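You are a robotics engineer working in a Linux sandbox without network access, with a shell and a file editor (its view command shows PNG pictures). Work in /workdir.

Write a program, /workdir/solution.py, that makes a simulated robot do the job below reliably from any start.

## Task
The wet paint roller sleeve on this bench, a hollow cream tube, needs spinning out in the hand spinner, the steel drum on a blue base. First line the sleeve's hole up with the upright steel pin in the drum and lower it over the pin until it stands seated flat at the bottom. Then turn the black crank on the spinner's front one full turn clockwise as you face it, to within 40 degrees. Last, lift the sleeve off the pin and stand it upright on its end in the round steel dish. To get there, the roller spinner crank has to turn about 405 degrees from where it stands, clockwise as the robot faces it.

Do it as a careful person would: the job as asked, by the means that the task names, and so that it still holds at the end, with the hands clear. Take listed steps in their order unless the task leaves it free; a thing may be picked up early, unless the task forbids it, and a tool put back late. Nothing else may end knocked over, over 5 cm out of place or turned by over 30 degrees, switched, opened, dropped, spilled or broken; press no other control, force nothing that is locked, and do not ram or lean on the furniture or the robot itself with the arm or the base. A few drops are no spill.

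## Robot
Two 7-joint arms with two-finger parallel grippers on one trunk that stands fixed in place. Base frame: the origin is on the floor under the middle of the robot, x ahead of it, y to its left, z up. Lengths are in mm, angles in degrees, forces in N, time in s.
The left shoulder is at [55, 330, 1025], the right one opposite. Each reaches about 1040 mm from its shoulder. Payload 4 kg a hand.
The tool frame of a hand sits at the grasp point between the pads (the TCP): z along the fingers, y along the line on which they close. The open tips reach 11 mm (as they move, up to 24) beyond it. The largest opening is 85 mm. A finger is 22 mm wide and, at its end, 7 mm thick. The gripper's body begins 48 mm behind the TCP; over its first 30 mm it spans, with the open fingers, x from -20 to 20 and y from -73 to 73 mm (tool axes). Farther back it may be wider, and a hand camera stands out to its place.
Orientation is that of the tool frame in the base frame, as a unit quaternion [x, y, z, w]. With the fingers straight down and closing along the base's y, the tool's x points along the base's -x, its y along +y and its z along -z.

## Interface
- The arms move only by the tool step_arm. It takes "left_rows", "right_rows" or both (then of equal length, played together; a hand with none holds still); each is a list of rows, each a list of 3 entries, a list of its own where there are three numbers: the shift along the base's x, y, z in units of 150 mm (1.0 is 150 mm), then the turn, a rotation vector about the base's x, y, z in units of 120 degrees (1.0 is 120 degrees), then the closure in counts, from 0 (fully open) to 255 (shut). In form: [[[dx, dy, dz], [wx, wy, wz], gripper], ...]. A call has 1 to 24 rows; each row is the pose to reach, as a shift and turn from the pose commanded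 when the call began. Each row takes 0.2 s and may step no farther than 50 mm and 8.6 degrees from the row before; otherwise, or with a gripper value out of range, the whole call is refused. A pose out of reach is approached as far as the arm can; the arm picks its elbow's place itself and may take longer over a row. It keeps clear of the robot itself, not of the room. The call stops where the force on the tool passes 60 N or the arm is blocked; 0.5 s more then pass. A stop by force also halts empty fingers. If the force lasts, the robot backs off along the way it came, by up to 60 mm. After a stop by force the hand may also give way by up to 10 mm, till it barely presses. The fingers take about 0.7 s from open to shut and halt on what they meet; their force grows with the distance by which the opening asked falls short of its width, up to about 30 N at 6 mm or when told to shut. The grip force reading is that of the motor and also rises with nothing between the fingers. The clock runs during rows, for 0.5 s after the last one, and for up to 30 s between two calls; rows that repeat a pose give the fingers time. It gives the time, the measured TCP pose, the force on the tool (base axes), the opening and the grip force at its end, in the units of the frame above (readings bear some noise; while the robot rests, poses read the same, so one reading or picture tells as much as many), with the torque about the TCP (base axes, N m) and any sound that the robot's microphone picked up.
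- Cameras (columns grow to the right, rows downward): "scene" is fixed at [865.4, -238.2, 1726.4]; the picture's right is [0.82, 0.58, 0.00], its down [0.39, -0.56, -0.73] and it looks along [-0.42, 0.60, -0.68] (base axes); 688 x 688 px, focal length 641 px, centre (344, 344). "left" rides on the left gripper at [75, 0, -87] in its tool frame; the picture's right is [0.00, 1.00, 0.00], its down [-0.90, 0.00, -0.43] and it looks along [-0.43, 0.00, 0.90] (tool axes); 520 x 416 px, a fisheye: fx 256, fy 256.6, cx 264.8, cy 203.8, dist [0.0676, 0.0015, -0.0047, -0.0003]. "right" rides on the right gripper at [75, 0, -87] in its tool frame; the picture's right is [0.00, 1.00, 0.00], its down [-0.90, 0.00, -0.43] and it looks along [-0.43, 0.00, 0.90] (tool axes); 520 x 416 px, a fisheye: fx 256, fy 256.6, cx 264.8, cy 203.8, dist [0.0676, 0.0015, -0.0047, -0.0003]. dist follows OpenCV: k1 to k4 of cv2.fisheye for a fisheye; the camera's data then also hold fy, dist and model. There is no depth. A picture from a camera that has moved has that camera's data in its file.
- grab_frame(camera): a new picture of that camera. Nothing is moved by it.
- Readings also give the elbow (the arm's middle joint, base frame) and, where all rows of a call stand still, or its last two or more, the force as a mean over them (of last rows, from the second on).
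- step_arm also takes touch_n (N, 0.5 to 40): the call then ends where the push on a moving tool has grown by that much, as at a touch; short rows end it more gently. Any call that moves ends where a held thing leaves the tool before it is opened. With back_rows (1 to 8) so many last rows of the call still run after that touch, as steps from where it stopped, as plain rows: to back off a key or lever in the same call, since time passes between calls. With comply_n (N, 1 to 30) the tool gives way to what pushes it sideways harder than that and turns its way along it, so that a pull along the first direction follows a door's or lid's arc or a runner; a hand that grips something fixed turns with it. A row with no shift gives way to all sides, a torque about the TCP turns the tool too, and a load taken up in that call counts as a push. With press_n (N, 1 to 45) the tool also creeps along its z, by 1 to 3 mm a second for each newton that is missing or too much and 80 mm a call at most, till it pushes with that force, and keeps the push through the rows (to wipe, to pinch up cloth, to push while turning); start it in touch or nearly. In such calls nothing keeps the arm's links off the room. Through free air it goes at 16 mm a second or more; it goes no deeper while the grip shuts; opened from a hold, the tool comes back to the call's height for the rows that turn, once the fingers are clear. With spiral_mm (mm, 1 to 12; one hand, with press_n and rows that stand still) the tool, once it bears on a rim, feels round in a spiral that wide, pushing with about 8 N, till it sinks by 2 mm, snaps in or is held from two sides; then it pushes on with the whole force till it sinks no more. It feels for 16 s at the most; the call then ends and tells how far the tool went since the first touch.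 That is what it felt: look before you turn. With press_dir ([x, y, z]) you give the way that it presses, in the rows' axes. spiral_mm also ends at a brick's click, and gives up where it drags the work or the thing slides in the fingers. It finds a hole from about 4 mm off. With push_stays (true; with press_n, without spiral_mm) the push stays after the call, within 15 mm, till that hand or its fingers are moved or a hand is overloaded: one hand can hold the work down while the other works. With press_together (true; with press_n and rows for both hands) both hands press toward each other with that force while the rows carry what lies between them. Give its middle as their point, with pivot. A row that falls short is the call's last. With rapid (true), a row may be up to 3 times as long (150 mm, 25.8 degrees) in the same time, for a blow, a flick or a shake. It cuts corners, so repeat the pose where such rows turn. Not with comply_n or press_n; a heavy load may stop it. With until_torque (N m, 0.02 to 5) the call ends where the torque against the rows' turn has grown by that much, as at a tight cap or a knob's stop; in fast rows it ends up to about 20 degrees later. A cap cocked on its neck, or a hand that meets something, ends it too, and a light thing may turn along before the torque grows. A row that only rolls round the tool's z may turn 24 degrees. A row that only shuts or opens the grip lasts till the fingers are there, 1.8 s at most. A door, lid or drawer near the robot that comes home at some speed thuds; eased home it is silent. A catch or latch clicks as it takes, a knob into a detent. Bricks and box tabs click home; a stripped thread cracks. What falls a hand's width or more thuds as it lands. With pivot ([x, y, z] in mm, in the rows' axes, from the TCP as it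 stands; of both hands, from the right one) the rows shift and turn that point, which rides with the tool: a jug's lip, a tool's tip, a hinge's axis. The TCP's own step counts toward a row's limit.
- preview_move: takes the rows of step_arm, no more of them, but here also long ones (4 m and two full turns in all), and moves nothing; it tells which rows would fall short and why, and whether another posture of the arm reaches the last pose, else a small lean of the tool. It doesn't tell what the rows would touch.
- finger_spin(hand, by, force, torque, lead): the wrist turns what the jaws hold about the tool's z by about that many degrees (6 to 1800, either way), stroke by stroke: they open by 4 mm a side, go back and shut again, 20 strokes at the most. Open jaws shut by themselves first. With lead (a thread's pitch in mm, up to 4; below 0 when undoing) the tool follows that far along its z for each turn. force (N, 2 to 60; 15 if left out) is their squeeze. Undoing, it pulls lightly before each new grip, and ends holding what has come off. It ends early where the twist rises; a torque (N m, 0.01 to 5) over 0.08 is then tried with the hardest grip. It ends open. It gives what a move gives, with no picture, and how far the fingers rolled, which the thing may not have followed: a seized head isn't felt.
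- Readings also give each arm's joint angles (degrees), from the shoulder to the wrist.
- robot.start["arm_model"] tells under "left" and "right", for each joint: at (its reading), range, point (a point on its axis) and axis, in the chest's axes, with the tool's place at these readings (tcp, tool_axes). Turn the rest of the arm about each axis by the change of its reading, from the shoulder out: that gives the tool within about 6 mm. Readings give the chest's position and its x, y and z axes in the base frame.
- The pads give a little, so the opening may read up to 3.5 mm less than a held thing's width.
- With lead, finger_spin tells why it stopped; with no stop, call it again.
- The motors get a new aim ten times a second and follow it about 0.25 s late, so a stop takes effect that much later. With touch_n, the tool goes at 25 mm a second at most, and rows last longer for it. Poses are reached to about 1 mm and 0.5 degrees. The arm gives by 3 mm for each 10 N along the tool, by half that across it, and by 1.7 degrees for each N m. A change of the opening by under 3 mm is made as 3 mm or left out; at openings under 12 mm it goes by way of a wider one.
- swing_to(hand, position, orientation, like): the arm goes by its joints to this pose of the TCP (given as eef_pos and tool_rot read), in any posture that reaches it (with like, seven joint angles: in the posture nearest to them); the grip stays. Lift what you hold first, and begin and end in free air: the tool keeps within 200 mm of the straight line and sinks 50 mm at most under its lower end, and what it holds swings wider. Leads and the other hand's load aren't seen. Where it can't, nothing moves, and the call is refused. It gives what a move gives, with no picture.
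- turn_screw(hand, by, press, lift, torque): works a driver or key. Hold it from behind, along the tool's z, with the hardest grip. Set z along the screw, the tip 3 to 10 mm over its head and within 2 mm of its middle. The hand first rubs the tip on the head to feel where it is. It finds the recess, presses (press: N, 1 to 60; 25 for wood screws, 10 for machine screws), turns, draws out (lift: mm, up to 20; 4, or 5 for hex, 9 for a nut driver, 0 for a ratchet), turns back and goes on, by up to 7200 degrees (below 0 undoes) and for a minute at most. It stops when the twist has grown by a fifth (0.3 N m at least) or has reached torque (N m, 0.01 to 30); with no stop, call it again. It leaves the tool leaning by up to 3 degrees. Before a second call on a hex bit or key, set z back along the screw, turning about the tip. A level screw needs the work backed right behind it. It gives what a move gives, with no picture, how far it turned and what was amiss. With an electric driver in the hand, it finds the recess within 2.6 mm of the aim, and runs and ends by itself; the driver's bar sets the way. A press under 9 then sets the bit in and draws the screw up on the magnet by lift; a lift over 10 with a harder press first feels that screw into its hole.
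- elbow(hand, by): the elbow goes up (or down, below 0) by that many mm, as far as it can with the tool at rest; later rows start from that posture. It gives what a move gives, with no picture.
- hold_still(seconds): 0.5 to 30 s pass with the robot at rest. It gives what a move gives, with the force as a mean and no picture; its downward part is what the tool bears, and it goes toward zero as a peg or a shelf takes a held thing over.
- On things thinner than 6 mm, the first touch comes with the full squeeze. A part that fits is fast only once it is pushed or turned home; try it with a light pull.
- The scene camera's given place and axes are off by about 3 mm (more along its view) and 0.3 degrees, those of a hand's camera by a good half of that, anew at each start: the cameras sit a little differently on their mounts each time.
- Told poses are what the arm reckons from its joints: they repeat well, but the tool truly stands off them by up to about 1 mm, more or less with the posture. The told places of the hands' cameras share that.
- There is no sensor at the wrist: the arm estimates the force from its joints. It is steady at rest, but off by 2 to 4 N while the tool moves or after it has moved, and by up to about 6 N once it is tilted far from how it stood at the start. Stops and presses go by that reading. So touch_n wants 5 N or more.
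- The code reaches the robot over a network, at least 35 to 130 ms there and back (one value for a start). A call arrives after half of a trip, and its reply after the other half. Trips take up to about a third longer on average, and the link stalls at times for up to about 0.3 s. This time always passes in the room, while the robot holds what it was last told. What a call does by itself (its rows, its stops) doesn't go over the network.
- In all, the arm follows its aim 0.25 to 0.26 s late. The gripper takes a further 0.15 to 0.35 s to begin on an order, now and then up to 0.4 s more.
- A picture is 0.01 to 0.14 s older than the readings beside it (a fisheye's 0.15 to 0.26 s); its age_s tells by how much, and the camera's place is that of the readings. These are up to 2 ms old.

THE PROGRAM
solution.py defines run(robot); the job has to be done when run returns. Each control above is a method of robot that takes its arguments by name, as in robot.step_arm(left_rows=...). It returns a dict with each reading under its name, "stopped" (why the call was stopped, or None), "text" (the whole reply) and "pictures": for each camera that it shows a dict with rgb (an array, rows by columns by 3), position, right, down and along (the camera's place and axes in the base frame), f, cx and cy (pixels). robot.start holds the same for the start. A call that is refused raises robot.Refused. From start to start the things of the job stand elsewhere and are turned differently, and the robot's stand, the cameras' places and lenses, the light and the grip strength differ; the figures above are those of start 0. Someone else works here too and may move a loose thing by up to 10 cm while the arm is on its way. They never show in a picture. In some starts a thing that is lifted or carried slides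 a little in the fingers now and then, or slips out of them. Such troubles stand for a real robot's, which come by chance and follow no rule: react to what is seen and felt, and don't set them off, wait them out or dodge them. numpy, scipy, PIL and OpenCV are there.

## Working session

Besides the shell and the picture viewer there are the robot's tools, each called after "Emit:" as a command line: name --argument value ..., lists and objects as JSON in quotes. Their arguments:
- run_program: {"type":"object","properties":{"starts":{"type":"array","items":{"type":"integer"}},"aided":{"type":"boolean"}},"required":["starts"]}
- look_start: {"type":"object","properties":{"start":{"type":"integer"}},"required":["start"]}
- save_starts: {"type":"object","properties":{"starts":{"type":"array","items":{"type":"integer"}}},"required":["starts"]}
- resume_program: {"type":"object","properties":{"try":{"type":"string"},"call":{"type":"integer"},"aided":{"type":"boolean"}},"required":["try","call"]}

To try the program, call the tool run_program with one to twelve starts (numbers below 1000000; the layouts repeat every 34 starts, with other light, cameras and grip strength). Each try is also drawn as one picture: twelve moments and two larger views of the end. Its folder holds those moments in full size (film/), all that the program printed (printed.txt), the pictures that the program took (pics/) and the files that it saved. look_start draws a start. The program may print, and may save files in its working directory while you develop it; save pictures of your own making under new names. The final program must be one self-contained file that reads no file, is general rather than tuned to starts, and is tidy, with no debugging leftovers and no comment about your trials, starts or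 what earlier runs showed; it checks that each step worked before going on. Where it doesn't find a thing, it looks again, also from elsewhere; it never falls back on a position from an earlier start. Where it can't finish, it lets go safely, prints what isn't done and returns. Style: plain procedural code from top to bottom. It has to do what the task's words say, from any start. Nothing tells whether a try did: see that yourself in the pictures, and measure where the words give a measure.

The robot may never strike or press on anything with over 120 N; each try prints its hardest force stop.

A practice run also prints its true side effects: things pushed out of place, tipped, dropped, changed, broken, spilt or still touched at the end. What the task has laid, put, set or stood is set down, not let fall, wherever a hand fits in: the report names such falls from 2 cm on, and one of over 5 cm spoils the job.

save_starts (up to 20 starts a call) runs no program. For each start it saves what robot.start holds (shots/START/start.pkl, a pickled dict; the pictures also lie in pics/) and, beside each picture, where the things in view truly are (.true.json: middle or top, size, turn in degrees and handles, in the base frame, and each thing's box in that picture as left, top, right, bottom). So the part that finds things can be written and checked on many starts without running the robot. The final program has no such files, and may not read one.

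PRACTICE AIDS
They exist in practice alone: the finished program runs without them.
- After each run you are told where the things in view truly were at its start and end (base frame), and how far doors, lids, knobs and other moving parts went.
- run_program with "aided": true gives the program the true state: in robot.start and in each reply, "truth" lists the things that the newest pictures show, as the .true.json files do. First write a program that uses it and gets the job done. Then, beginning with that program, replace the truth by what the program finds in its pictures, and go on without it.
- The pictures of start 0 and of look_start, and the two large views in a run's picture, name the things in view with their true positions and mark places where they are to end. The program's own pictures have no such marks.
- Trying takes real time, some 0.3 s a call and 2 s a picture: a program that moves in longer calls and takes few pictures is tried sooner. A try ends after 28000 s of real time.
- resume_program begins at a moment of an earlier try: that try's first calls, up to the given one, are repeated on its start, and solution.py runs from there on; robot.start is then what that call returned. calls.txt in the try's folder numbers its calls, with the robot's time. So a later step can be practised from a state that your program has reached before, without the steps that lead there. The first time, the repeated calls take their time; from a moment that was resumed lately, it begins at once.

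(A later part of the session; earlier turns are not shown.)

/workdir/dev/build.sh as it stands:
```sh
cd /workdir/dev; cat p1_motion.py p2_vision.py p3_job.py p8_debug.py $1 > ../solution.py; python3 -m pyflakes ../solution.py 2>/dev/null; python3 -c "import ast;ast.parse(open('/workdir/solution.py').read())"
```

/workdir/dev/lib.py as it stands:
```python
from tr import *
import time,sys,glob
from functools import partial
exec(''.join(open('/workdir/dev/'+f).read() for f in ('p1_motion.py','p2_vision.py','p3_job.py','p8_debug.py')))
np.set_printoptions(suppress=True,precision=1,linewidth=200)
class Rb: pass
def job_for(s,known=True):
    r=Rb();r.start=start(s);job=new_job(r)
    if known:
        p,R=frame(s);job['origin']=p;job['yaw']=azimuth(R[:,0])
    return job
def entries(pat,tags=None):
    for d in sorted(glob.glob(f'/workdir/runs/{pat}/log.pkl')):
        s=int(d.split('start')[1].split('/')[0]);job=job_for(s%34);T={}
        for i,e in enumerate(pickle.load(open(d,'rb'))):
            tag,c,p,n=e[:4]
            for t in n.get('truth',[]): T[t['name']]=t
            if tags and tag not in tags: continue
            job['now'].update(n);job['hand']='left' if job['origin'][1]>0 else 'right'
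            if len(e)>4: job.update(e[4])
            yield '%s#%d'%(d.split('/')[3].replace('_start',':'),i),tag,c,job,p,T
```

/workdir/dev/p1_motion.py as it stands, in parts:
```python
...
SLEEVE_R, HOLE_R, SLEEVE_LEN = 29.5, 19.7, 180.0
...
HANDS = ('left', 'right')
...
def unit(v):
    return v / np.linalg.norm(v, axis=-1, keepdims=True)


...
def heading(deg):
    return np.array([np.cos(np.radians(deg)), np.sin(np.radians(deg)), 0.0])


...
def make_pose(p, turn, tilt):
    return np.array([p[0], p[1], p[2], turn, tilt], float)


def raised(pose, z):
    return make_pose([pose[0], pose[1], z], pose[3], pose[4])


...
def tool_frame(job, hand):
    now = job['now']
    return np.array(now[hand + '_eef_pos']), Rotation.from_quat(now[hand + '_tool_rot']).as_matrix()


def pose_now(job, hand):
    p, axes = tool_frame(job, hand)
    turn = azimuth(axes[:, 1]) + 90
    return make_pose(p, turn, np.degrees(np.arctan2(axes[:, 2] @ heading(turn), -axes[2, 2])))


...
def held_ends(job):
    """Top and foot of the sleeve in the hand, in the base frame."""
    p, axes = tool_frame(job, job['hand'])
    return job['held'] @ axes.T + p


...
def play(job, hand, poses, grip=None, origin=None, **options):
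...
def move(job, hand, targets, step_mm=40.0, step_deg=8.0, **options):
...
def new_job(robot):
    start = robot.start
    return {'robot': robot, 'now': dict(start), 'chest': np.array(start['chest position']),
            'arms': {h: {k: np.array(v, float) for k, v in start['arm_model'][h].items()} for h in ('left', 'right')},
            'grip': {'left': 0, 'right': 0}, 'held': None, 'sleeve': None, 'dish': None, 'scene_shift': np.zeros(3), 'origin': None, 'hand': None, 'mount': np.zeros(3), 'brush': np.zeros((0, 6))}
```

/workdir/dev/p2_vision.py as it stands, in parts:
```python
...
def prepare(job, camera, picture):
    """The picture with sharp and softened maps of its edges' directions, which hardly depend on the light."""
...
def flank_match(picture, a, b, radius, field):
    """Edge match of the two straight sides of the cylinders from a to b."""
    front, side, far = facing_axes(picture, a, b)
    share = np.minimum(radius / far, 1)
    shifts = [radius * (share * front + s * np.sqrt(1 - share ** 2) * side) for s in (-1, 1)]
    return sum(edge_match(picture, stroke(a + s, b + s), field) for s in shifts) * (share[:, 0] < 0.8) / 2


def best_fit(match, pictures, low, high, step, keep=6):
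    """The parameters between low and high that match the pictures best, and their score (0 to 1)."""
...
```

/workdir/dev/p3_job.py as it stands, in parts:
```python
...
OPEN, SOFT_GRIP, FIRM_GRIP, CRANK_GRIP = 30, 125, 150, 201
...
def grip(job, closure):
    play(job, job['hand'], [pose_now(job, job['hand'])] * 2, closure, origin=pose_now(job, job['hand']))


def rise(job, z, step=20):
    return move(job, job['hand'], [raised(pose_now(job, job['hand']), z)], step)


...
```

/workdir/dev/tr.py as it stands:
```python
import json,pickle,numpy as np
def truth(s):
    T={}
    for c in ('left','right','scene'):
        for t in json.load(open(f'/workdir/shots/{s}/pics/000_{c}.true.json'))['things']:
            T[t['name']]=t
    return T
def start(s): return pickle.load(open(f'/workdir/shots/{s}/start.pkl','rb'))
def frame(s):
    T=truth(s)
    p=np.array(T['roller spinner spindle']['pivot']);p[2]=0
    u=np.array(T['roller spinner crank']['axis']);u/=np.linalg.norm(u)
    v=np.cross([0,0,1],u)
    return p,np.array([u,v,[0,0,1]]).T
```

```bash
cd /workdir && grep -E " 13[5-9]\.| 14[0-2]\." runs/015_start15/calls.txt; grep -E " (29|3[0-6])\." runs/011_start11/calls.txt; cd dev; cp p9_exp.py p9_drop.py; cat > p9_exp.py <<'E'

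def run(robot):
    np.set_printoptions(suppress=True, precision=1, linewidth=200)
    job = new_job(robot)
    hand = job['hand'] = min(HANDS, key=lambda h: robot.start[h + '_eef_pos'][2])
    p0 = pose_now(job, hand)
    def st():
        n = job['now']; T = {t['name']: t for t in n.get('truth', [])}; S = T.get('wet roller sleeve')
        return '%.1f/%.1f/%.0f%s' % (n[hand + '_gripper_width'], n[hand + '_gripper_force'], S['centre'][2] + 90 - n[hand + '_eef_pos'][2], '!' if n['stopped'] else '')
    for closure in (125, 125, 125, 129, 121):
        out = []
        grip(job, closure); out.append(st())
        for i in range(3): job['now'].update(robot.hold_still(seconds=0.5)); out.append(st())
        rise(job, p0[2] + 12); out.append('up ' + st())
        for i in range(3): job['now'].update(robot.hold_still(seconds=0.5)); out.append(st())
        rise(job, p0[2] + 1)
        grip(job, OPEN); move(job, hand, [p0])
        print(closure, *out)
E
sh build.sh p9_exp.py
```

```text
81 136.4 s step_arm
82 137.4 s hold_still
83 137.5 s grab_frame
84 138.4 s step_arm
85 141.0 s step_arm
86 142.3 s step_arm
15 30.2 s step_arm
16 31.3 s hold_still
17 31.4 s grab_frame
18 32.4 s step_arm
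19 34.0 s step_arm
20 35.4 s step_arm
21 36.5 s hold_still
22 36.6 s grab_frame
```

Emit:
resume_program --try "015_start15" --call 84 --aided true

```text
start 15: the program ran to its end; ended at 201 s after 55 calls; force stops 0; side effects: roller sleeve was dropped, not set down; wet roller sleeve was let fall 8 cm into its place; picture: runs/016_start15/film.png
truly, at the start (base frame, mm): wet roller sleeve middle [50.0, 822.0, 970.0], turned -3.0 degrees; roller spinner spindle floor top [210.0, 728.0, 1002.0], turned 0.0 degrees; roller spinner crank middle [234.0, 576.0, 999.0], turned to -45.0 degrees (shut 0.0, open 360.0); steel parts dish middle [7.0, 588.0, 901.0], turned 0.0 degrees; roller spinner spindle middle [210.0, 728.0, 1039.0], turned to -180.0 degrees (shut 0.0, open 360.0); paint shaker timer dial middle [-175.0, 603.0, 1160.0], turned to 0.0 degrees (shut 0.0, open 240.0); paint shaker start button middle [-200.0, 613.0, 1070.0], slid to -0.0 (shut 0.0, open 4.0)
truly, at the end (base frame, mm): wet roller sleeve middle [9.0, 926.0, 970.0], turned -173.0 degrees; roller spinner spindle floor top [210.0, 728.0, 1002.0], turned 0.0 degrees; roller spinner crank middle [234.0, 576.0, 999.0], turned to -45.0 degrees (shut 0.0, open 360.0); steel parts dish middle [7.0, 588.0, 901.0], turned 0.0 degrees; scrubbing brush middle [67.0, 1018.0, 922.0], turned 0.0 degrees; paint shaker cord middle [-114.0, 1059.0, 948.0]; roller spinner spindle middle [210.0, 728.0, 1039.0], turned to -180.0 degrees (shut 0.0, open 360.0); paint shaker stop button middle [-150.0, 613.0, 1070.0], slid to -0.0 (shut 0.0, open 4.0); paint shaker start button middle [-200.0, 613.0, 1070.0], slid to -0.0 (shut 0.0, open 4.0); paint shaker timer dial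 middle [-175.0, 603.0, 1160.0], turned to 0.0 degrees (shut 0.0, open 240.0); paint shaker cradle middle [-385.0, 788.0, 1084.0], slid to -0.0 (shut -12.0, open 12.0)
truly, parts that move: roller spinner crank turns from 0 (shut) to 360 (open) degrees: -45 at the start, -45 to -45 on the way, -45 at the end; roller spinner spindle turns from 0 (shut) to 360 (open) degrees: -180 at the start, -180 to -180 on the way, -180 at the end; paint shaker timer dial turns from 0 (shut) to 240 (open) degrees: 0 at the start, 0 to 0 on the way, 0 at the end; paint shaker start button slides from 0 (shut) to 4 (open) mm: -0 at the start, -0 to -0 on the way, -0 at the end; paint shaker cradle slides from -12 (shut) to 12 (open) mm: -0 at the start, -0 to -0 on the way, -0 at the end; paint shaker door turns from 0 (shut) to 110 (open) degrees: 0 at the start, 0 to 0 on the way, 0 at the end; paint shaker stop button slides from 0 (shut) to 4 (open) mm: -0 at the start, -0 to -0 on the way, -0 at the end
141 stop row 2 (left hand): the held thing left the tool;  w 45.9 11.2
145 stop row 1 (left hand): the held thing left the tool;  w 45.9 9.4
125 45.9/11.2/27! 45.9/0.6/26 43.7/5.8/26 45.9/12.9/26 up 45.9/9.4/13! 39.6/14.7/12 45.5/6.2/12 44.8/5.0/12
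125 44.0/3.9/34 44.8/4.7/35 44.8/4.8/36 44.8/5.0/36 up 44.8/4.2/36 44.8/4.5/36 44.8/4.9/36 44.8/4.4/36
166 stop row 2 (left hand): the held thing left the tool;  w 51.4 9.1
125 51.4/9.1/26! 40.0/0.1/25 45.5/12.0/26 53.3/0.3/25 up 44.8/4.5/17 44.8/4.4/17 44.8/4.1/17 44.8/4.8/17
129 44.0/6.6/30 44.0/6.5/30 44.0/6.2/30 44.0/6.5/30 up 44.0/6.7/31 44.0/6.8/30 44.0/5.8/30 44.0/6.4/30
121 44.4/5.7/24 44.4/6.1/24 44.4/5.4/24 44.4/5.5/24 up 44.0/4.8/25 44.0/4.8/24 44.0/5.5/24 44.0/5.0/24
```

Emit:
resume_program --try "011_start11" --call 18 --aided true

```text
start 11: the program ran to its end; ended at 96 s after 55 calls; force stops 0; side effects: none; picture: runs/017_start11/film.png
truly, at the start (base frame, mm): wet roller sleeve middle [795.0, 1.0, 970.0], turned 14.0 degrees; roller spinner spindle floor top [678.0, -260.0, 1002.0], turned -90.0 degrees; roller spinner crank middle [526.0, -284.0, 999.0], turned to -45.0 degrees (shut 0.0, open 360.0); steel parts dish middle [487.0, -21.0, 901.0], turned -69.0 degrees; paint shaker door middle [561.0, 332.0, 1131.0], turned to 0.0 degrees (shut 0.0, open 110.0); sky blue paint can middle [468.0, 350.0, 941.0], turned -90.0 degrees; white base cup middle [498.0, 620.0, 925.0], turned 0.0 degrees; roller spinner spindle middle [678.0, -260.0, 1039.0], turned to -180.0 degrees (shut 0.0, open 360.0); barn red paint can middle [468.0, 220.0, 941.0], turned -90.0 degrees; paint shaker timer dial middle [553.0, 125.0, 1160.0], turned to 0.0 degrees (shut 0.0, open 240.0); paint shaker start button middle [563.0, 150.0, 1070.0], slid to -0.0 (shut 0.0, open 4.0); paint shaker cradle middle [738.0, 335.0, 1084.0], slid to -0.0 (shut -12.0, open 12.0); measuring cup middle [478.0, 740.0, 920.0], turned 0.0 degrees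; paint shaker stop button middle [563.0, 100.0, 1070.0], slid to -0.0 (shut 0.0, open 4.0)
truly, at the end (base frame, mm): wet roller sleeve middle [811.0, 26.0, 970.0], turned -6.0 degrees; roller spinner spindle floor top [678.0, -260.0, 1002.0], turned -90.0 degrees; roller spinner crank middle [526.0, -284.0, 999.0], turned to -45.0 degrees (shut 0.0, open 360.0); steel parts dish middle [487.0, -21.0, 901.0], turned -69.0 degrees; paint shaker cord middle [1009.0, 64.0, 948.0]; paint shaker door middle [561.0, 332.0, 1131.0], turned to 0.0 degrees (shut 0.0, open 110.0); paint shaker stop button middle [563.0, 100.0, 1070.0], slid to -0.0 (shut 0.0, open 4.0); paint shaker start button middle [563.0, 150.0, 1070.0], slid to -0.0 (shut 0.0, open 4.0); roller spinner spindle middle [678.0, -260.0, 1039.0], turned to -180.0 degrees (shut 0.0, open 360.0); paint shaker timer dial middle [553.0, 125.0, 1160.0], turned to 0.0 degrees (shut 0.0, open 240.0); scrubbing brush middle [1053.0, -117.0, 922.0], turned -90.0 degrees; sky blue paint can middle [468.0, 350.0, 941.0], turned -90.0 degrees; paint shaker cradle middle [738.0, 335.0, 1084.0], slid to -0.0 (shut -12.0, open 12.0); white base cup middle [498.0, 620.0, 925.0], turned 0.0 degrees; barn red paint can middle [468.0, 220.0, 941.0], turned -90.0 degrees; measuring cup middle [478.0, 740.0, 920.0], turned 0.0 degrees
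truly, parts that move: roller spinner crank turns from 0 (shut) to 360 (open) degrees: -45 at the start, -45 to -45 on the way, -45 at the end; paint shaker door turns from 0 (shut) to 110 (open) degrees: 0 at the start, 0 to 0 on the way, 0 at the end; roller spinner spindle turns from 0 (shut) to 360 (open) degrees: -180 at the start, -180 to -180 on the way, -180 at the end; paint shaker timer dial turns from 0 (shut) to 240 (open) degrees: 0 at the start, 0 to 0 on the way, 0 at the end; paint shaker start button slides from 0 (shut) to 4 (open) mm: -0 at the start, -0 to -0 on the way, -0 at the end; paint shaker cradle slides from -12 (shut) to 12 (open) mm: -0 at the start, -0 to -0 on the way, -0 at the end; paint shaker stop button slides from 0 (shut) to 4 (open) mm: -0 at the start, -0 to -0 on the way, -0 at the end
125 46.5/6.7/22 46.5/6.8/22 46.5/6.8/22 46.5/6.4/22 up 46.5/6.4/23 46.5/6.2/23 46.5/6.2/23 46.5/6.3/23
125 46.5/7.8/23 46.5/6.6/23 46.5/7.4/23 46.5/7.3/23 up 46.0/6.5/23 46.0/6.4/23 46.0/6.3/23 46.0/6.8/23
125 45.5/5.1/23 45.5/4.8/23 45.5/5.1/23 45.5/4.4/23 up 45.2/4.4/23 45.2/4.6/23 45.2/4.4/23 45.2/4.7/23
129 44.8/6.1/23 44.8/5.8/23 44.8/5.8/23 44.8/5.9/23 up 44.5/5.3/23 44.5/5.2/23 44.5/5.4/23 44.5/5.1/23
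121 46.5/3.5/23 46.5/4.1/23 46.5/4.2/23 46.5/4.5/23 up 47.5/0.4/21 46.0/4.3/19 46.0/4.1/19 46.0/3.3/19
```

```bash
cd /workdir/dev; cat > p9_exp.py <<'E'

def run(robot):
    global dbg
    dbg = lambda *a: None
    job = new_job(robot)
    hand = job['hand'] = min(HANDS, key=lambda h: robot.start[h + '_eef_pos'][2])
    p0 = pose_now(job, hand)
    def S(): return {t['name']: t for t in job['now'].get('truth', [])}['wet roller sleeve']
    def st():
        n = job['now']
        return [n[hand + '_gripper_width'], n[hand + '_gripper_force'], S()['centre'][2] + 90 - n[hand + '_eef_pos'][2], 1.0 * bool(n['stopped'])]
    rng = np.random.default_rng(1); R = []
    styles = [(125,), (105, 115, 125), (132,), (139,), (146,)]
    for k in range(100):
        style = styles[k % len(styles)]
        if k % len(styles) == 0: turn = p0[3] + rng.uniform(-45, 0)
        if S()['tilt'] % 180 > 20 and S()['tilt'] < 160: break
        job['now'].update(robot.hold_still(seconds=0.5))
        p = make_pose([*S()['centre'][:2], 1035], turn, 41)
        move(job, hand, [p]); rel = (S()['yaw'] - turn) % 180
        out = []
        play(job, hand, [p] * (len(style) + 1), style[0]) if len(style) == 1 else [play(job, hand, [p], c, origin=p) for c in style]
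        out.append(st())
        q = make_pose([*p0[:2], 1045], turn, 41)
        play(job, hand, [raised(p, 1045), q + [0, -25, 0, 0, 0], q, q + [25, 0, 0, 0, 0], q]); out.append(st())
        play(job, hand, [raised(q, 1036)]); out.append(st())
        grip(job, OPEN)
        R.append((style, rel, np.array(out)))
    pickle.dump(R, open('grips.pkl', 'wb'))
    for style in styles:
        L = [r for r in R if r[0] == style]
        print(style, len(L), 'w %.1f F %.1f' % tuple(np.median([r[2][-1, :2] for r in L], 0)), [(round(r[1]), r[2][:, 2].round().tolist()) for r in L if np.ptp(r[2][:, 0]) > 1.3 or r[2][:, 3].any() or np.abs(r[2][:, 2] - 24.5).max() > 3.5])
E
sh build.sh p9_exp.py
```

```text
(no output)
```

Emit:
resume_program --try "015_start15" --call 84 --aided true

```text
start 15: the program ran to its end; ended at 930 s after 640 calls; force stops 0; side effects: roller sleeve was dropped, not set down; wet roller sleeve was let fall 8 cm into its place; picture: runs/018_start15/film.png
truly, at the start (base frame, mm): wet roller sleeve middle [50.0, 822.0, 970.0], turned -3.0 degrees; roller spinner spindle floor top [210.0, 728.0, 1002.0], turned 0.0 degrees; roller spinner crank middle [234.0, 576.0, 999.0], turned to -45.0 degrees (shut 0.0, open 360.0); steel parts dish middle [7.0, 588.0, 901.0], turned 0.0 degrees; roller spinner spindle middle [210.0, 728.0, 1039.0], turned to -180.0 degrees (shut 0.0, open 360.0); paint shaker timer dial middle [-175.0, 603.0, 1160.0], turned to 0.0 degrees (shut 0.0, open 240.0); paint shaker start button middle [-200.0, 613.0, 1070.0], slid to -0.0 (shut 0.0, open 4.0)
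truly, at the end (base frame, mm): wet roller sleeve middle [7.0, 927.0, 970.0], turned 166.0 degrees; roller spinner spindle floor top [210.0, 728.0, 1002.0], turned 0.0 degrees; roller spinner crank middle [234.0, 576.0, 999.0], turned to -45.0 degrees (shut 0.0, open 360.0); steel parts dish middle [7.0, 588.0, 901.0], turned 0.0 degrees; scrubbing brush middle [67.0, 1018.0, 922.0], turned 0.0 degrees; paint shaker cord middle [-114.0, 1059.0, 948.0]; paint shaker plug middle [-60.0, 1101.0, 1140.0], turned 0.0 degrees; roller spinner spindle middle [210.0, 728.0, 1039.0], turned to -180.0 degrees (shut 0.0, open 360.0); paint shaker stop button middle [-150.0, 613.0, 1070.0], slid to -0.0 (shut 0.0, open 4.0); paint shaker start button middle [-200.0, 613.0, 1070.0], slid to -0.0 (shut 0.0, open 4.0); paint shaker timer dial middle [-175.0, 603.0, 1160.0], turned to 0.0 degrees (shut 0.0, open 240.0); paint shaker cradle middle [-385.0, 788.0, 1084.0], slid to -0.0 (shut -12.0, open 12.0)
truly, parts that move: roller spinner crank turns from 0 (shut) to 360 (open) degrees: -45 at the start, -45 to -45 on the way, -45 at the end; roller spinner spindle turns from 0 (shut) to 360 (open) degrees: -180 at the start, -180 to -180 on the way, -180 at the end; paint shaker timer dial turns from 0 (shut) to 240 (open) degrees: 0 at the start, 0 to 0 on the way, 0 at the end; paint shaker start button slides from 0 (shut) to 4 (open) mm: -0 at the start, -0 to -0 on the way, -0 at the end; paint shaker stop button slides from 0 (shut) to 4 (open) mm: -0 at the start, -0 to -0 on the way, -0 at the end; paint shaker cradle slides from -12 (shut) to 12 (open) mm: -0 at the start, -0 to -0 on the way, -0 at the end
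(125,) 20 w 45.1 F 7.3 [(27, [24.0, 16.0, 16.0]), (51, [23.0, 23.0, 23.0]), (36, [24.0, 24.0, 23.0]), (47, [23.0, 23.0, 23.0]), (35, [24.0, 23.0, 23.0]), (40, [24.0, 23.0, 23.0]), (45, [22.0, 22.0, 22.0]), (41, [23.0, 22.0, 22.0])]
(105, 115, 125) 20 w 45.1 F 6.9 [(22, [25.0, 14.0, 22.0]), (23, [32.0, 33.0, 33.0]), (51, [24.0, 17.0, 25.0]), (50, [24.0, 23.0, 23.0]), (50, [23.0, 22.0, 23.0]), (70, [26.0, 15.0, 16.0]), (50, [24.0, 16.0, 25.0]), (29, [26.0, 25.0, 24.0]), (35, [25.0, 25.0, 24.0])]
(132,) 20 w 43.5 F 9.8 [(41, [23.0, 23.0, 22.0]), (22, [24.0, 24.0, 23.0]), (52, [23.0, 23.0, 22.0]), (33, [23.0, 22.0, 22.0]), (47, [23.0, 24.0, 23.0]), (68, [24.0, 21.0, 21.0]), (40, [22.0, 22.0, 22.0]), (51, [23.0, 23.0, 23.0]), (24, [23.0, 23.0, 23.0]), (36, [23.0, 23.0, 22.0]), (48, [23.0, 23.0, 23.0]), (40, [23.0, 23.0, 23.0])]
(139,) 20 w 41.4 F 12.5 [(41, [24.0, 24.0, 23.0]), (22, [23.0, 23.0, 23.0]), (61, [23.0, 23.0, 23.0]), (54, [23.0, 23.0, 23.0]), (53, [23.0, 23.0, 22.0]), (32, [23.0, 23.0, 23.0]), (47, [23.0, 23.0, 23.0]), (67, [24.0, 24.0, 24.0]), (32, [23.0, 23.0, 23.0]), (40, [24.0, 23.0, 23.0]), (51, [23.0, 23.0, 22.0]), (24, [24.0, 24.0, 23.0]), (45, [23.0, 24.0, 23.0]), (36, [23.0, 24.0, 23.0]), (48, [23.0, 22.0, 23.0]), (34, [24.0, 24.0, 23.0]), (40, [23.0, 23.0, 23.0]), (36, [23.0, 22.0, 23.0])]
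(146,) 20 w 40.3 F 15.9 [(40, [23.0, 23.0, 23.0]), (22, [23.0, 23.0, 23.0]), (62, [22.0, 21.0, 21.0]), (23, [23.0, 23.0, 23.0]), (53, [23.0, 24.0, 23.0]), (32, [23.0, 23.0, 23.0]), (48, [23.0, 22.0, 23.0]), (31, [23.0, 23.0, 22.0]), (40, [22.0, 22.0, 21.0]), (51, [22.0, 22.0, 22.0]), (23, [23.0, 24.0, 23.0]), (46, [23.0, 22.0, 22.0]), (35, [24.0, 23.0, 23.0]), (48, [22.0, 22.0, 22.0]), (33, [22.0, 23.0, 22.0]), (40, [23.0, 23.0, 22.0]), (36, [22.0, 22.0, 22.0])]
```

```bash
cd /workdir/dev; grep -n -A6 "lowered" ../runs/011_start12/out.txt | head -3; grep " top " ../runs/011_start12/out.txt; grep -E " (9[5-9]|10[0-4])\." ../runs/011_start12/calls.txt; cat > p9_exp.py <<'E'

def run(robot):
    global dbg
    dbg = lambda *a: None
    job = new_job(robot)
    hand = job['hand'] = min(HANDS, key=lambda h: robot.start[h + '_eef_pos'][2])
    p0 = pose_now(job, hand)
    def S(): return {t['name']: t for t in job['now'].get('truth', [])}['wet roller sleeve']
    pin = np.array([663, 295.])
    side = heading(p0[3] + 90)[:2]
    for closure in (132, 139, 146, 153):
        out = []
        for off in (0, 1.5, -1.5, 2.5, -2.5, 3.5, -3.5):
            move(job, hand, [make_pose([*S()['centre'][:2], 1157], *p0[3:])])
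            grip(job, closure)
            st = move(job, hand, [raised(pose_now(job, hand), 1175)], 10, touch_n=7)
            rise(job, 1298)
            here = pose_now(job, hand); here[:2] += pin - S()['centre'][:2]
            q = here + np.r_[off * side, 0, 0, 0]
            move(job, hand, [q]); w = job['now'][hand + '_gripper_width']
            move(job, hand, [raised(q, 1150)], 10, touch_n=7)
            z = S()['centre'][2] - 90
            out.append('%+.1f:w%.1f %s%d' % (off, w, 'BIND ' if st else '', z))
            if z > 1010:
                move(job, hand, [q, here]); move(job, hand, [raised(here, 1155)], 10, touch_n=20)
                if S()['centre'][2] - 90 > 1100: print(closure, *out, 'stuck'); return
            grip(job, OPEN)
        print(closure, *out, sep=' | ')
E
sh build.sh p9_exp.py
```

```text
18:52 lowered 1001.0 F [0.1 0.8 -0.5] | true [-0.9 0.7 1092.0] 0
19-56 top [-0.4 0.2 1184.7] 0.65 | true [-0.3 -0.0 2.7]
20-56 swing ((10.4 12 39 2) 0.00 41.0)
27 top [114.8 159.1 1060.2] 0.64 | true [0.3 -0.1 0.2]
33 top [114.4 158.3 1060.9] 0.58 | true [0.5 -0.9 0.9]
56 top [-0.4 0.2 1184.7] 0.65 | true [-0.3 -0.0 2.7]
93 top [-0.4 -1.2 1184.4] 0.67 | true [-0.3 -1.0 2.4]
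98 top [-0.3 -1.1 1183.0] 0.54 | true [-0.3 -0.8 1.0]
124 top [-165.6 228.9 1074.8] 0.67 | true [0.3 -0.6 0.8]
55 97.5 s step_arm
56 98.5 s hold_still
57 98.7 s grab_frame
58 99.6 s step_arm
59 101.7 s step_arm
60 104.0 s step_arm
```

Emit:
resume_program --try "011_start12" --call 58 --aided true

```text
start 12: the program ran to its end; ended at 587 s after 240 calls; force stops 0; side effects: none; picture: runs/019_start12/film.png
truly, at the start (base frame, mm): wet roller sleeve middle [632.0, 489.0, 970.0], turned 136.0 degrees; roller spinner spindle floor top [663.0, 295.0, 1002.0], turned -45.0 degrees; roller spinner crank middle [572.0, 171.0, 999.0], turned to -45.0 degrees (shut 0.0, open 360.0); steel parts dish middle [383.0, 339.0, 901.0], turned 117.0 degrees; paint shaker timer dial middle [303.0, 479.0, 1160.0], turned to 0.0 degrees (shut 0.0, open 240.0); paint shaker stop button middle [328.0, 469.0, 1070.0], slid to -0.0 (shut 0.0, open 4.0); paint shaker start button middle [292.0, 504.0, 1070.0], slid to -0.0 (shut 0.0, open 4.0); paint shaker door middle [162.0, 631.0, 1131.0], turned to 0.0 degrees (shut 0.0, open 110.0); barn red paint can middle [175.0, 486.0, 941.0], turned -45.0 degrees; roller spinner spindle middle [663.0, 295.0, 1039.0], turned to -180.0 degrees (shut 0.0, open 360.0); paint shaker clamp plate middle [285.0, 759.0, 1177.0], slid to 0.0 (shut 0.0, open 50.0)
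truly, at the end (base frame, mm): wet roller sleeve middle [664.0, 297.0, 1092.0], turned -110.0 degrees; roller spinner crank middle [579.0, 164.0, 976.0], turned to 358.1 degrees (shut 0.0, open 360.0); steel parts dish middle [383.0, 339.0, 901.0], turned 117.0 degrees; roller spinner spindle middle [663.0, 295.0, 1039.0], turned to 1432.5 degrees (shut 0.0, open 360.0); paint shaker stop button middle [328.0, 469.0, 1070.0], slid to -0.0 (shut 0.0, open 4.0); paint shaker timer dial middle [303.0, 479.0, 1160.0], turned to 0.0 degrees (shut 0.0, open 240.0); paint shaker start button middle [292.0, 504.0, 1070.0], slid to -0.0 (shut 0.0, open 4.0)
truly, parts that move: roller spinner crank turns from 0 (shut) to 360 (open) degrees: -45 at the start, -45 to 358.6 on the way, 358.1 at the end; paint shaker timer dial turns from 0 (shut) to 240 (open) degrees: 0 at the start, 0 to 0 on the way, 0 at the end; paint shaker stop button slides from 0 (shut) to 4 (open) mm: -0 at the start, -0 to -0 on the way, -0 at the end; paint shaker start button slides from 0 (shut) to 4 (open) mm: -0 at the start, -0 to -0 on the way, -0 at the end; paint shaker door turns from 0 (shut) to 110 (open) degrees: 0 at the start, 0 to 0 on the way, 0 at the end; roller spinner spindle turns from 0 (shut) to 360 (open) degrees: -180 at the start, -180 to 1434.3 on the way, 1432.5 at the end; paint shaker clamp plate slides from 0 (shut) to 50 (open) mm: 0 at the start, 0 to 0 on the way, 0 at the end; paint shaker cradle slides from -12 (shut) to 12 (open) mm: -0 at the start, -0 to -0 on the way, -0 at the end
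132 | +0.0:w42.8 BIND 1003 | +1.5:w42.8 BIND 1009 | -1.5:w42.8 BIND 1008 | +2.5:w42.5 BIND 1024 | -2.5:w42.1 BIND 1016 | +3.5:w42.5 BIND 1014 | -3.5:w42.8 BIND 1016
139 | +0.0:w40.3 BIND 1051 | +1.5:w40.3 BIND 1130 | -1.5:w40.3 BIND 1050 | +2.5:w41.0 BIND 1131 | -2.5:w40.7 BIND 1130 | +3.5:w40.7 BIND 1129 | -3.5:w40.7 BIND 1130
146 | +0.0:w39.6 BIND 1071 | +1.5:w39.2 BIND 1061 | -1.5:w39.2 BIND 1130 | +2.5:w39.2 BIND 1130 | -2.5:w39.2 BIND 1062 | +3.5:w39.2 BIND 1067 | -3.5:w38.9 BIND 1130
153 | +0.0:w43.6 BIND 1009 | +1.5:w42.1 BIND 1020 | -1.5:w43.2 BIND 1006 | +2.5:w42.8 BIND 1012 | -2.5:w37.1 BIND 1130 | +3.5:w37.4 BIND 1084 | -3.5:w43.6 BIND 1007
```

```bash
cd /workdir/dev; cat >> p2_vision.py <<'E'


def see_held_flanks(job, picture):
    """Top and foot of a sleeve that the camera sees from the side, which may have swivelled between the pads, or None."""
    p, axes = tool_frame(job, job['hand'])
    radius = SLEEVE_R * job['now'][job['hand'] + '_gripper_width'] / 53

    def ends(changes):
        swivel = Rotation.from_rotvec(changes[:, :1] * [0, 1, 0], degrees=True)
        return [(swivel.apply(end) + np.c_[0 * changes[:, 0], changes[:, 1:]]) @ axes.T + p for end in job['held']]

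    def match(picture, changes, field):
        points = np.linspace(*ends(changes), 4)
        return sum(flank_match(picture, a, b, radius, field) for a, b in zip(points, points[1:]))

    changes, score = best_fit(match, [picture], [-36, -2, -12], [36, 2, 12], [2, 1, 1.5])
    dbg(job, 'flanks', changes, score)
    return np.vstack(ends(changes[None])) if score > 0.4 else None
E
cat > t_fl.py <<'E'
from lib import *
import lib
O=[];lib.dbg=lambda j,t,*a:O.append(a)
for pat in sys.argv[1:]:
  seen=set()
  for name,tag,c,job,p,T in entries(pat,('still_held',)):
    if c=='scene' or job['held'] is None or job['now'][c+'_gripper_force']<2: continue
    top,foot=held_ends(job);held=job['held'];job['held']=None
    P=prepare(job,c,p);job['held']=held
    if (top - foot)[2] > 0.97 * SLEEVE_LEN and unit(P['position'] - top)[2] > 0.96: continue
    tp,ax=tool_frame(job,c);tc=(np.array(T['wet roller sleeve']['centre'])-tp)@ax
    e=see_held_flanks(job,P)
    print(name,'top',held[0][[0,2]],'assumed',held.mean(0)[[0,2]],'true',tc,'fit',None if e is None else ((e.mean(0)-tp)@ax),O[-1][0],'%.2f'%O[-1][1])
E
python3 t_fl.py '014*' '015*'
```

```text
014:12#17 top [-67.7 -17.8] assumed [19.1  5.9] true [21.3 -0.5  6.5] fit [19.1  0.1  5.1] [-0.6  0.7 -1. ] 0.67
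014:12#20 top [-67.7 -17.8] assumed [19.1  6.1] true [20.5  0.6  6.7] fit [19.1  0.4  5.1] [-0.2  1.  -1.1] 0.72
014:12#31 top [-45.3 -22.4] assumed [32.6 22.8] true [34.3 -0.3 24.4] fit [32.4  0.  22. ] [-0.6  0.3 -1.2] 0.69
014:12#34 top [-45.3 -22.3] assumed [32.5 22.9] true [33.9  0.5 27.4] fit [30.2  0.4 23.8] [-5.4  0.7 -2. ] 0.67
014:12#45 top [-68.2 -14.9] assumed [18.8  8.3] true [19.9 -0.5  7.8] fit [18.8  0.6  6.7] [ 0.3  0.3 -1.5] 0.67
014:12#48 top [-68.3 -14.8] assumed [18.7  8.4] true [19.4 -0.5  8.4] fit [18.8  0.1  7. ] [ 0.7 -0.2 -1.2] 0.65
015:10#11 top [-68.1 -15.5] assumed [18.3  9.4] true [19.4 -0.1  8.8] fit [18.3  0.5  7.7] [-0.1  0.5 -1.7] 0.71
015:10#12 top [-68.1 -15.5] assumed [18.3  9.4] true [16.6  0.9  9.7] fit [18.4 -0.9 12.4] [ 0.1 -0.9  3. ] 0.57
015:10#27 top [ 65.3 -16.6] assumed [-20.4   7.2] true [-20.6  -0.3   9.3] fit [-20.    0.9   7.4] [ 2.6  0.9 -0.7] 0.58
015:10#28 top [ 65.3 -16.6] assumed [-20.4   7.2] true [-21.6  -0.7  10.1] fit [-19.9   0.2  11.4] [3.4 0.2 2.9] 0.46
015:10#31 top [ 41.5 -23.4] assumed [-36.3  21.9] true [-35.1  -1.4  21. ] fit [-36.6  -0.7  17. ] [-0.9 -0.7 -4.4] 0.61
015:10#32 top [ 41.5 -23.4] assumed [-36.3  21.9] true [-35.3  -0.7  21.7] fit [-36.6  -0.3  17.1] [-0.8 -0.3 -4.3] 0.60
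015:10#47 top [-69.7   3.3] assumed [20.3  3.9] true [22.4 -0.7  3.4] fit [20.3  0.1  3.9] [0.2 0.1 0. ] 0.71
015:10#48 top [-69.7   3.3] assumed [20.3  3.9] true [22.7 -0.5  3.9] fit [20.3  0.5  4.1] [0.1 0.5 0.2] 0.66
015:10#49 top [-69.7   3.3] assumed [20.3  3.9] true [22.7 -0.5  3.7] fit [20.3  0.5  3.9] [0.  0.5 0. ] 0.63
015:10#50 top [-69.7   3.3] assumed [20.3  3.9] true [22.3 -0.4  4. ] fit [20.2  0.1  3.1] [-1.6  0.1 -1.4] 0.67
015:10#51 top [-69.7   3.3] assumed [20.3  3.9] true [21.8 -0.5  3.8] fit [20.1  0.1  2.3] [-2.2  0.1 -2.4] 0.71
015:10#52 top [-69.7   3.3] assumed [20.3  3.9] true [21.9 -0.6  4.1] fit [20.2 -0.1  2. ] [-2.  -0.1 -2.7] 0.71
015:10#53 top [-69.7   3.3] assumed [20.3  3.9] true [22.  -0.3  3.6] fit [20.2  0.2  2. ] [-2.   0.2 -2.7] 0.71
015:10#54 top [-69.7   3.3] assumed [20.3  3.9] true [21.8 -0.1  4.2] fit [20.2  0.2  1.9] [-2.   0.2 -2.7] 0.72
015:10#55 top [-69.7   3.3] assumed [20.3  3.9] true [22.  -0.4  3.9] fit [20.2  0.3  2.9] [-1.1  0.3 -1.4] 0.73
015:10#56 top [-69.7   3.3] assumed [20.3  3.9] true [21.9 -0.5  4.5] fit [20.2 -0.1  2.8] [-1.5 -0.1 -1.6] 0.68
015:10#57 top [-69.7   3.3] assumed [20.3  3.9] true [21.6 -0.1  4.1] fit [20.2  0.4  3.1] [-1.2  0.4 -1.2] 0.73
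015:10#58 top [-69.7   3.3] assumed [20.3  3.9] true [21.7 -0.2  4. ] fit [20.2  0.2  2.8] [-1.4  0.2 -1.7] 0.70
015:10#59 top [-69.7   3.3] assumed [20.3  3.9] true [21.9 -1.2  4.4] fit [20.2 -0.1  2.4] [-1.4 -0.1 -2. ] 0.69
015:15#11 top [ 18.3 -14.9] assumed [-43.8  47.7] true [-36.2   5.9  56. ] fit [-54.4  -1.1  23.3] [-14.6  -1.1 -11.9] 0.46
015:16#13 top [39.9  2.9] assumed [-50.1   3. ] true [-51.3   0.    5.2] fit None [-1.4  0.6  1.1] 0.38
015:16#14 top [39.9  2.9] assumed [-50.1   3. ] true [-51.4  -0.2   5.8] fit [-50.1   0.1   5.9] [0.2 0.1 2.7] 0.40
015:16#27 top [ 44.5 -21.6] assumed [-33.9  22.5] true [-35.7   0.5  25.6] fit [-33.2  -0.5  19.3] [ 1.7 -0.5 -4.3] 0.60
015:16#28 top [ 44.5 -21.6] assumed [-33.9  22.5] true [-35.3   0.4  25.8] fit [-33.3  -0.6  19.2] [ 1.6 -0.6 -4.3] 0.58
015:16#29 top [ 44.5 -21.6] assumed [-33.9  22.5] true [-36.6   0.5  33.3] fit [-29.6  -1.4  30.1] [ 9.7 -1.4  2.2] 0.49
015:16#48 top [ 20.4 -18.5] assumed [-40.8  44.9] true [-20.    0.2  65.4] fit [-15.4   0.1  69.9] [27.6  0.1 11.2] 0.73
015:16#56 top [ 67.3 -16.9] assumed [-18.9   9. ] true [-20.9  -0.1   9.4] fit [-18.9   0.1   7.2] [ 0.3  0.1 -1.9] 0.79
015:16#57 top [ 67.3 -16.9] assumed [-18.9   9. ] true [-26.5  -0.3  11.8] fit [-18.3  -0.    5.2] [ 3.5 -0.  -4.9] 0.67
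015:16#66 top [70.2  2. ] assumed [-19.8   1.6] true [-21.7   0.5   3.3] fit [-19.9   0.9   0.5] [-2.   0.9 -0.4] 0.61
015:16#67 top [70.2  2. ] assumed [-19.8   1.6] true [-21.   -0.2   3.4] fit [-19.8   0.2   2.8] [1.  0.2 0.9] 0.48
015:9#13 top [39.2  2.4] assumed [-48.9   1.6] true [-48.4  -0.5  13.2] fit [-47.6   0.3  11.7] [11.7  0.3  0.1] 0.51
015:9#14 top [39.2  2.4] assumed [-48.9   1.6] true [-49.   -0.5  13.3] fit [-47.5   0.3  12.3] [12.3  0.3  0.3] 0.47
015:9#15 top [39.2  2.4] assumed [-48.9   1.6] true [-48.5  -0.2  13.6] fit [-47.5   0.3  13.5] [12.3  0.3  1.5] 0.62
015:9#18 top [ 41.4 -23.3] assumed [-35.8  23. ] true [-37.3  -0.2  27.5] fit [-35.7   0.2  27. ] [0.1 0.2 3.9] 0.47
015:9#19 top [ 41.4 -23.3] assumed [-35.8  23. ] true [-36.6  -0.3  27. ] fit [-36.6  -0.3  25. ] [-2.1 -0.3  3.3] 0.55
015:9#32 top [ 68.8 -15.5] assumed [-18.2   7.7] true [-17.2  -0.3   8.7] fit [-18.1  -0.3   7.2] [ 0.2 -0.3 -0.6] 0.56
015:9#33 top [ 68.8 -15.5] assumed [-18.2   7.7] true [-17.4  -0.2   9.4] fit [-18.1   0.1   7.1] [ 0.1  0.1 -0.7] 0.59
015:9#42 top [-21.5 -17. ] assumed [42.5 46.3] true [43.1  0.4 47.5] fit [43.1 -0.1 47.5] [ 0.8 -0.1  1.8] 0.75
```

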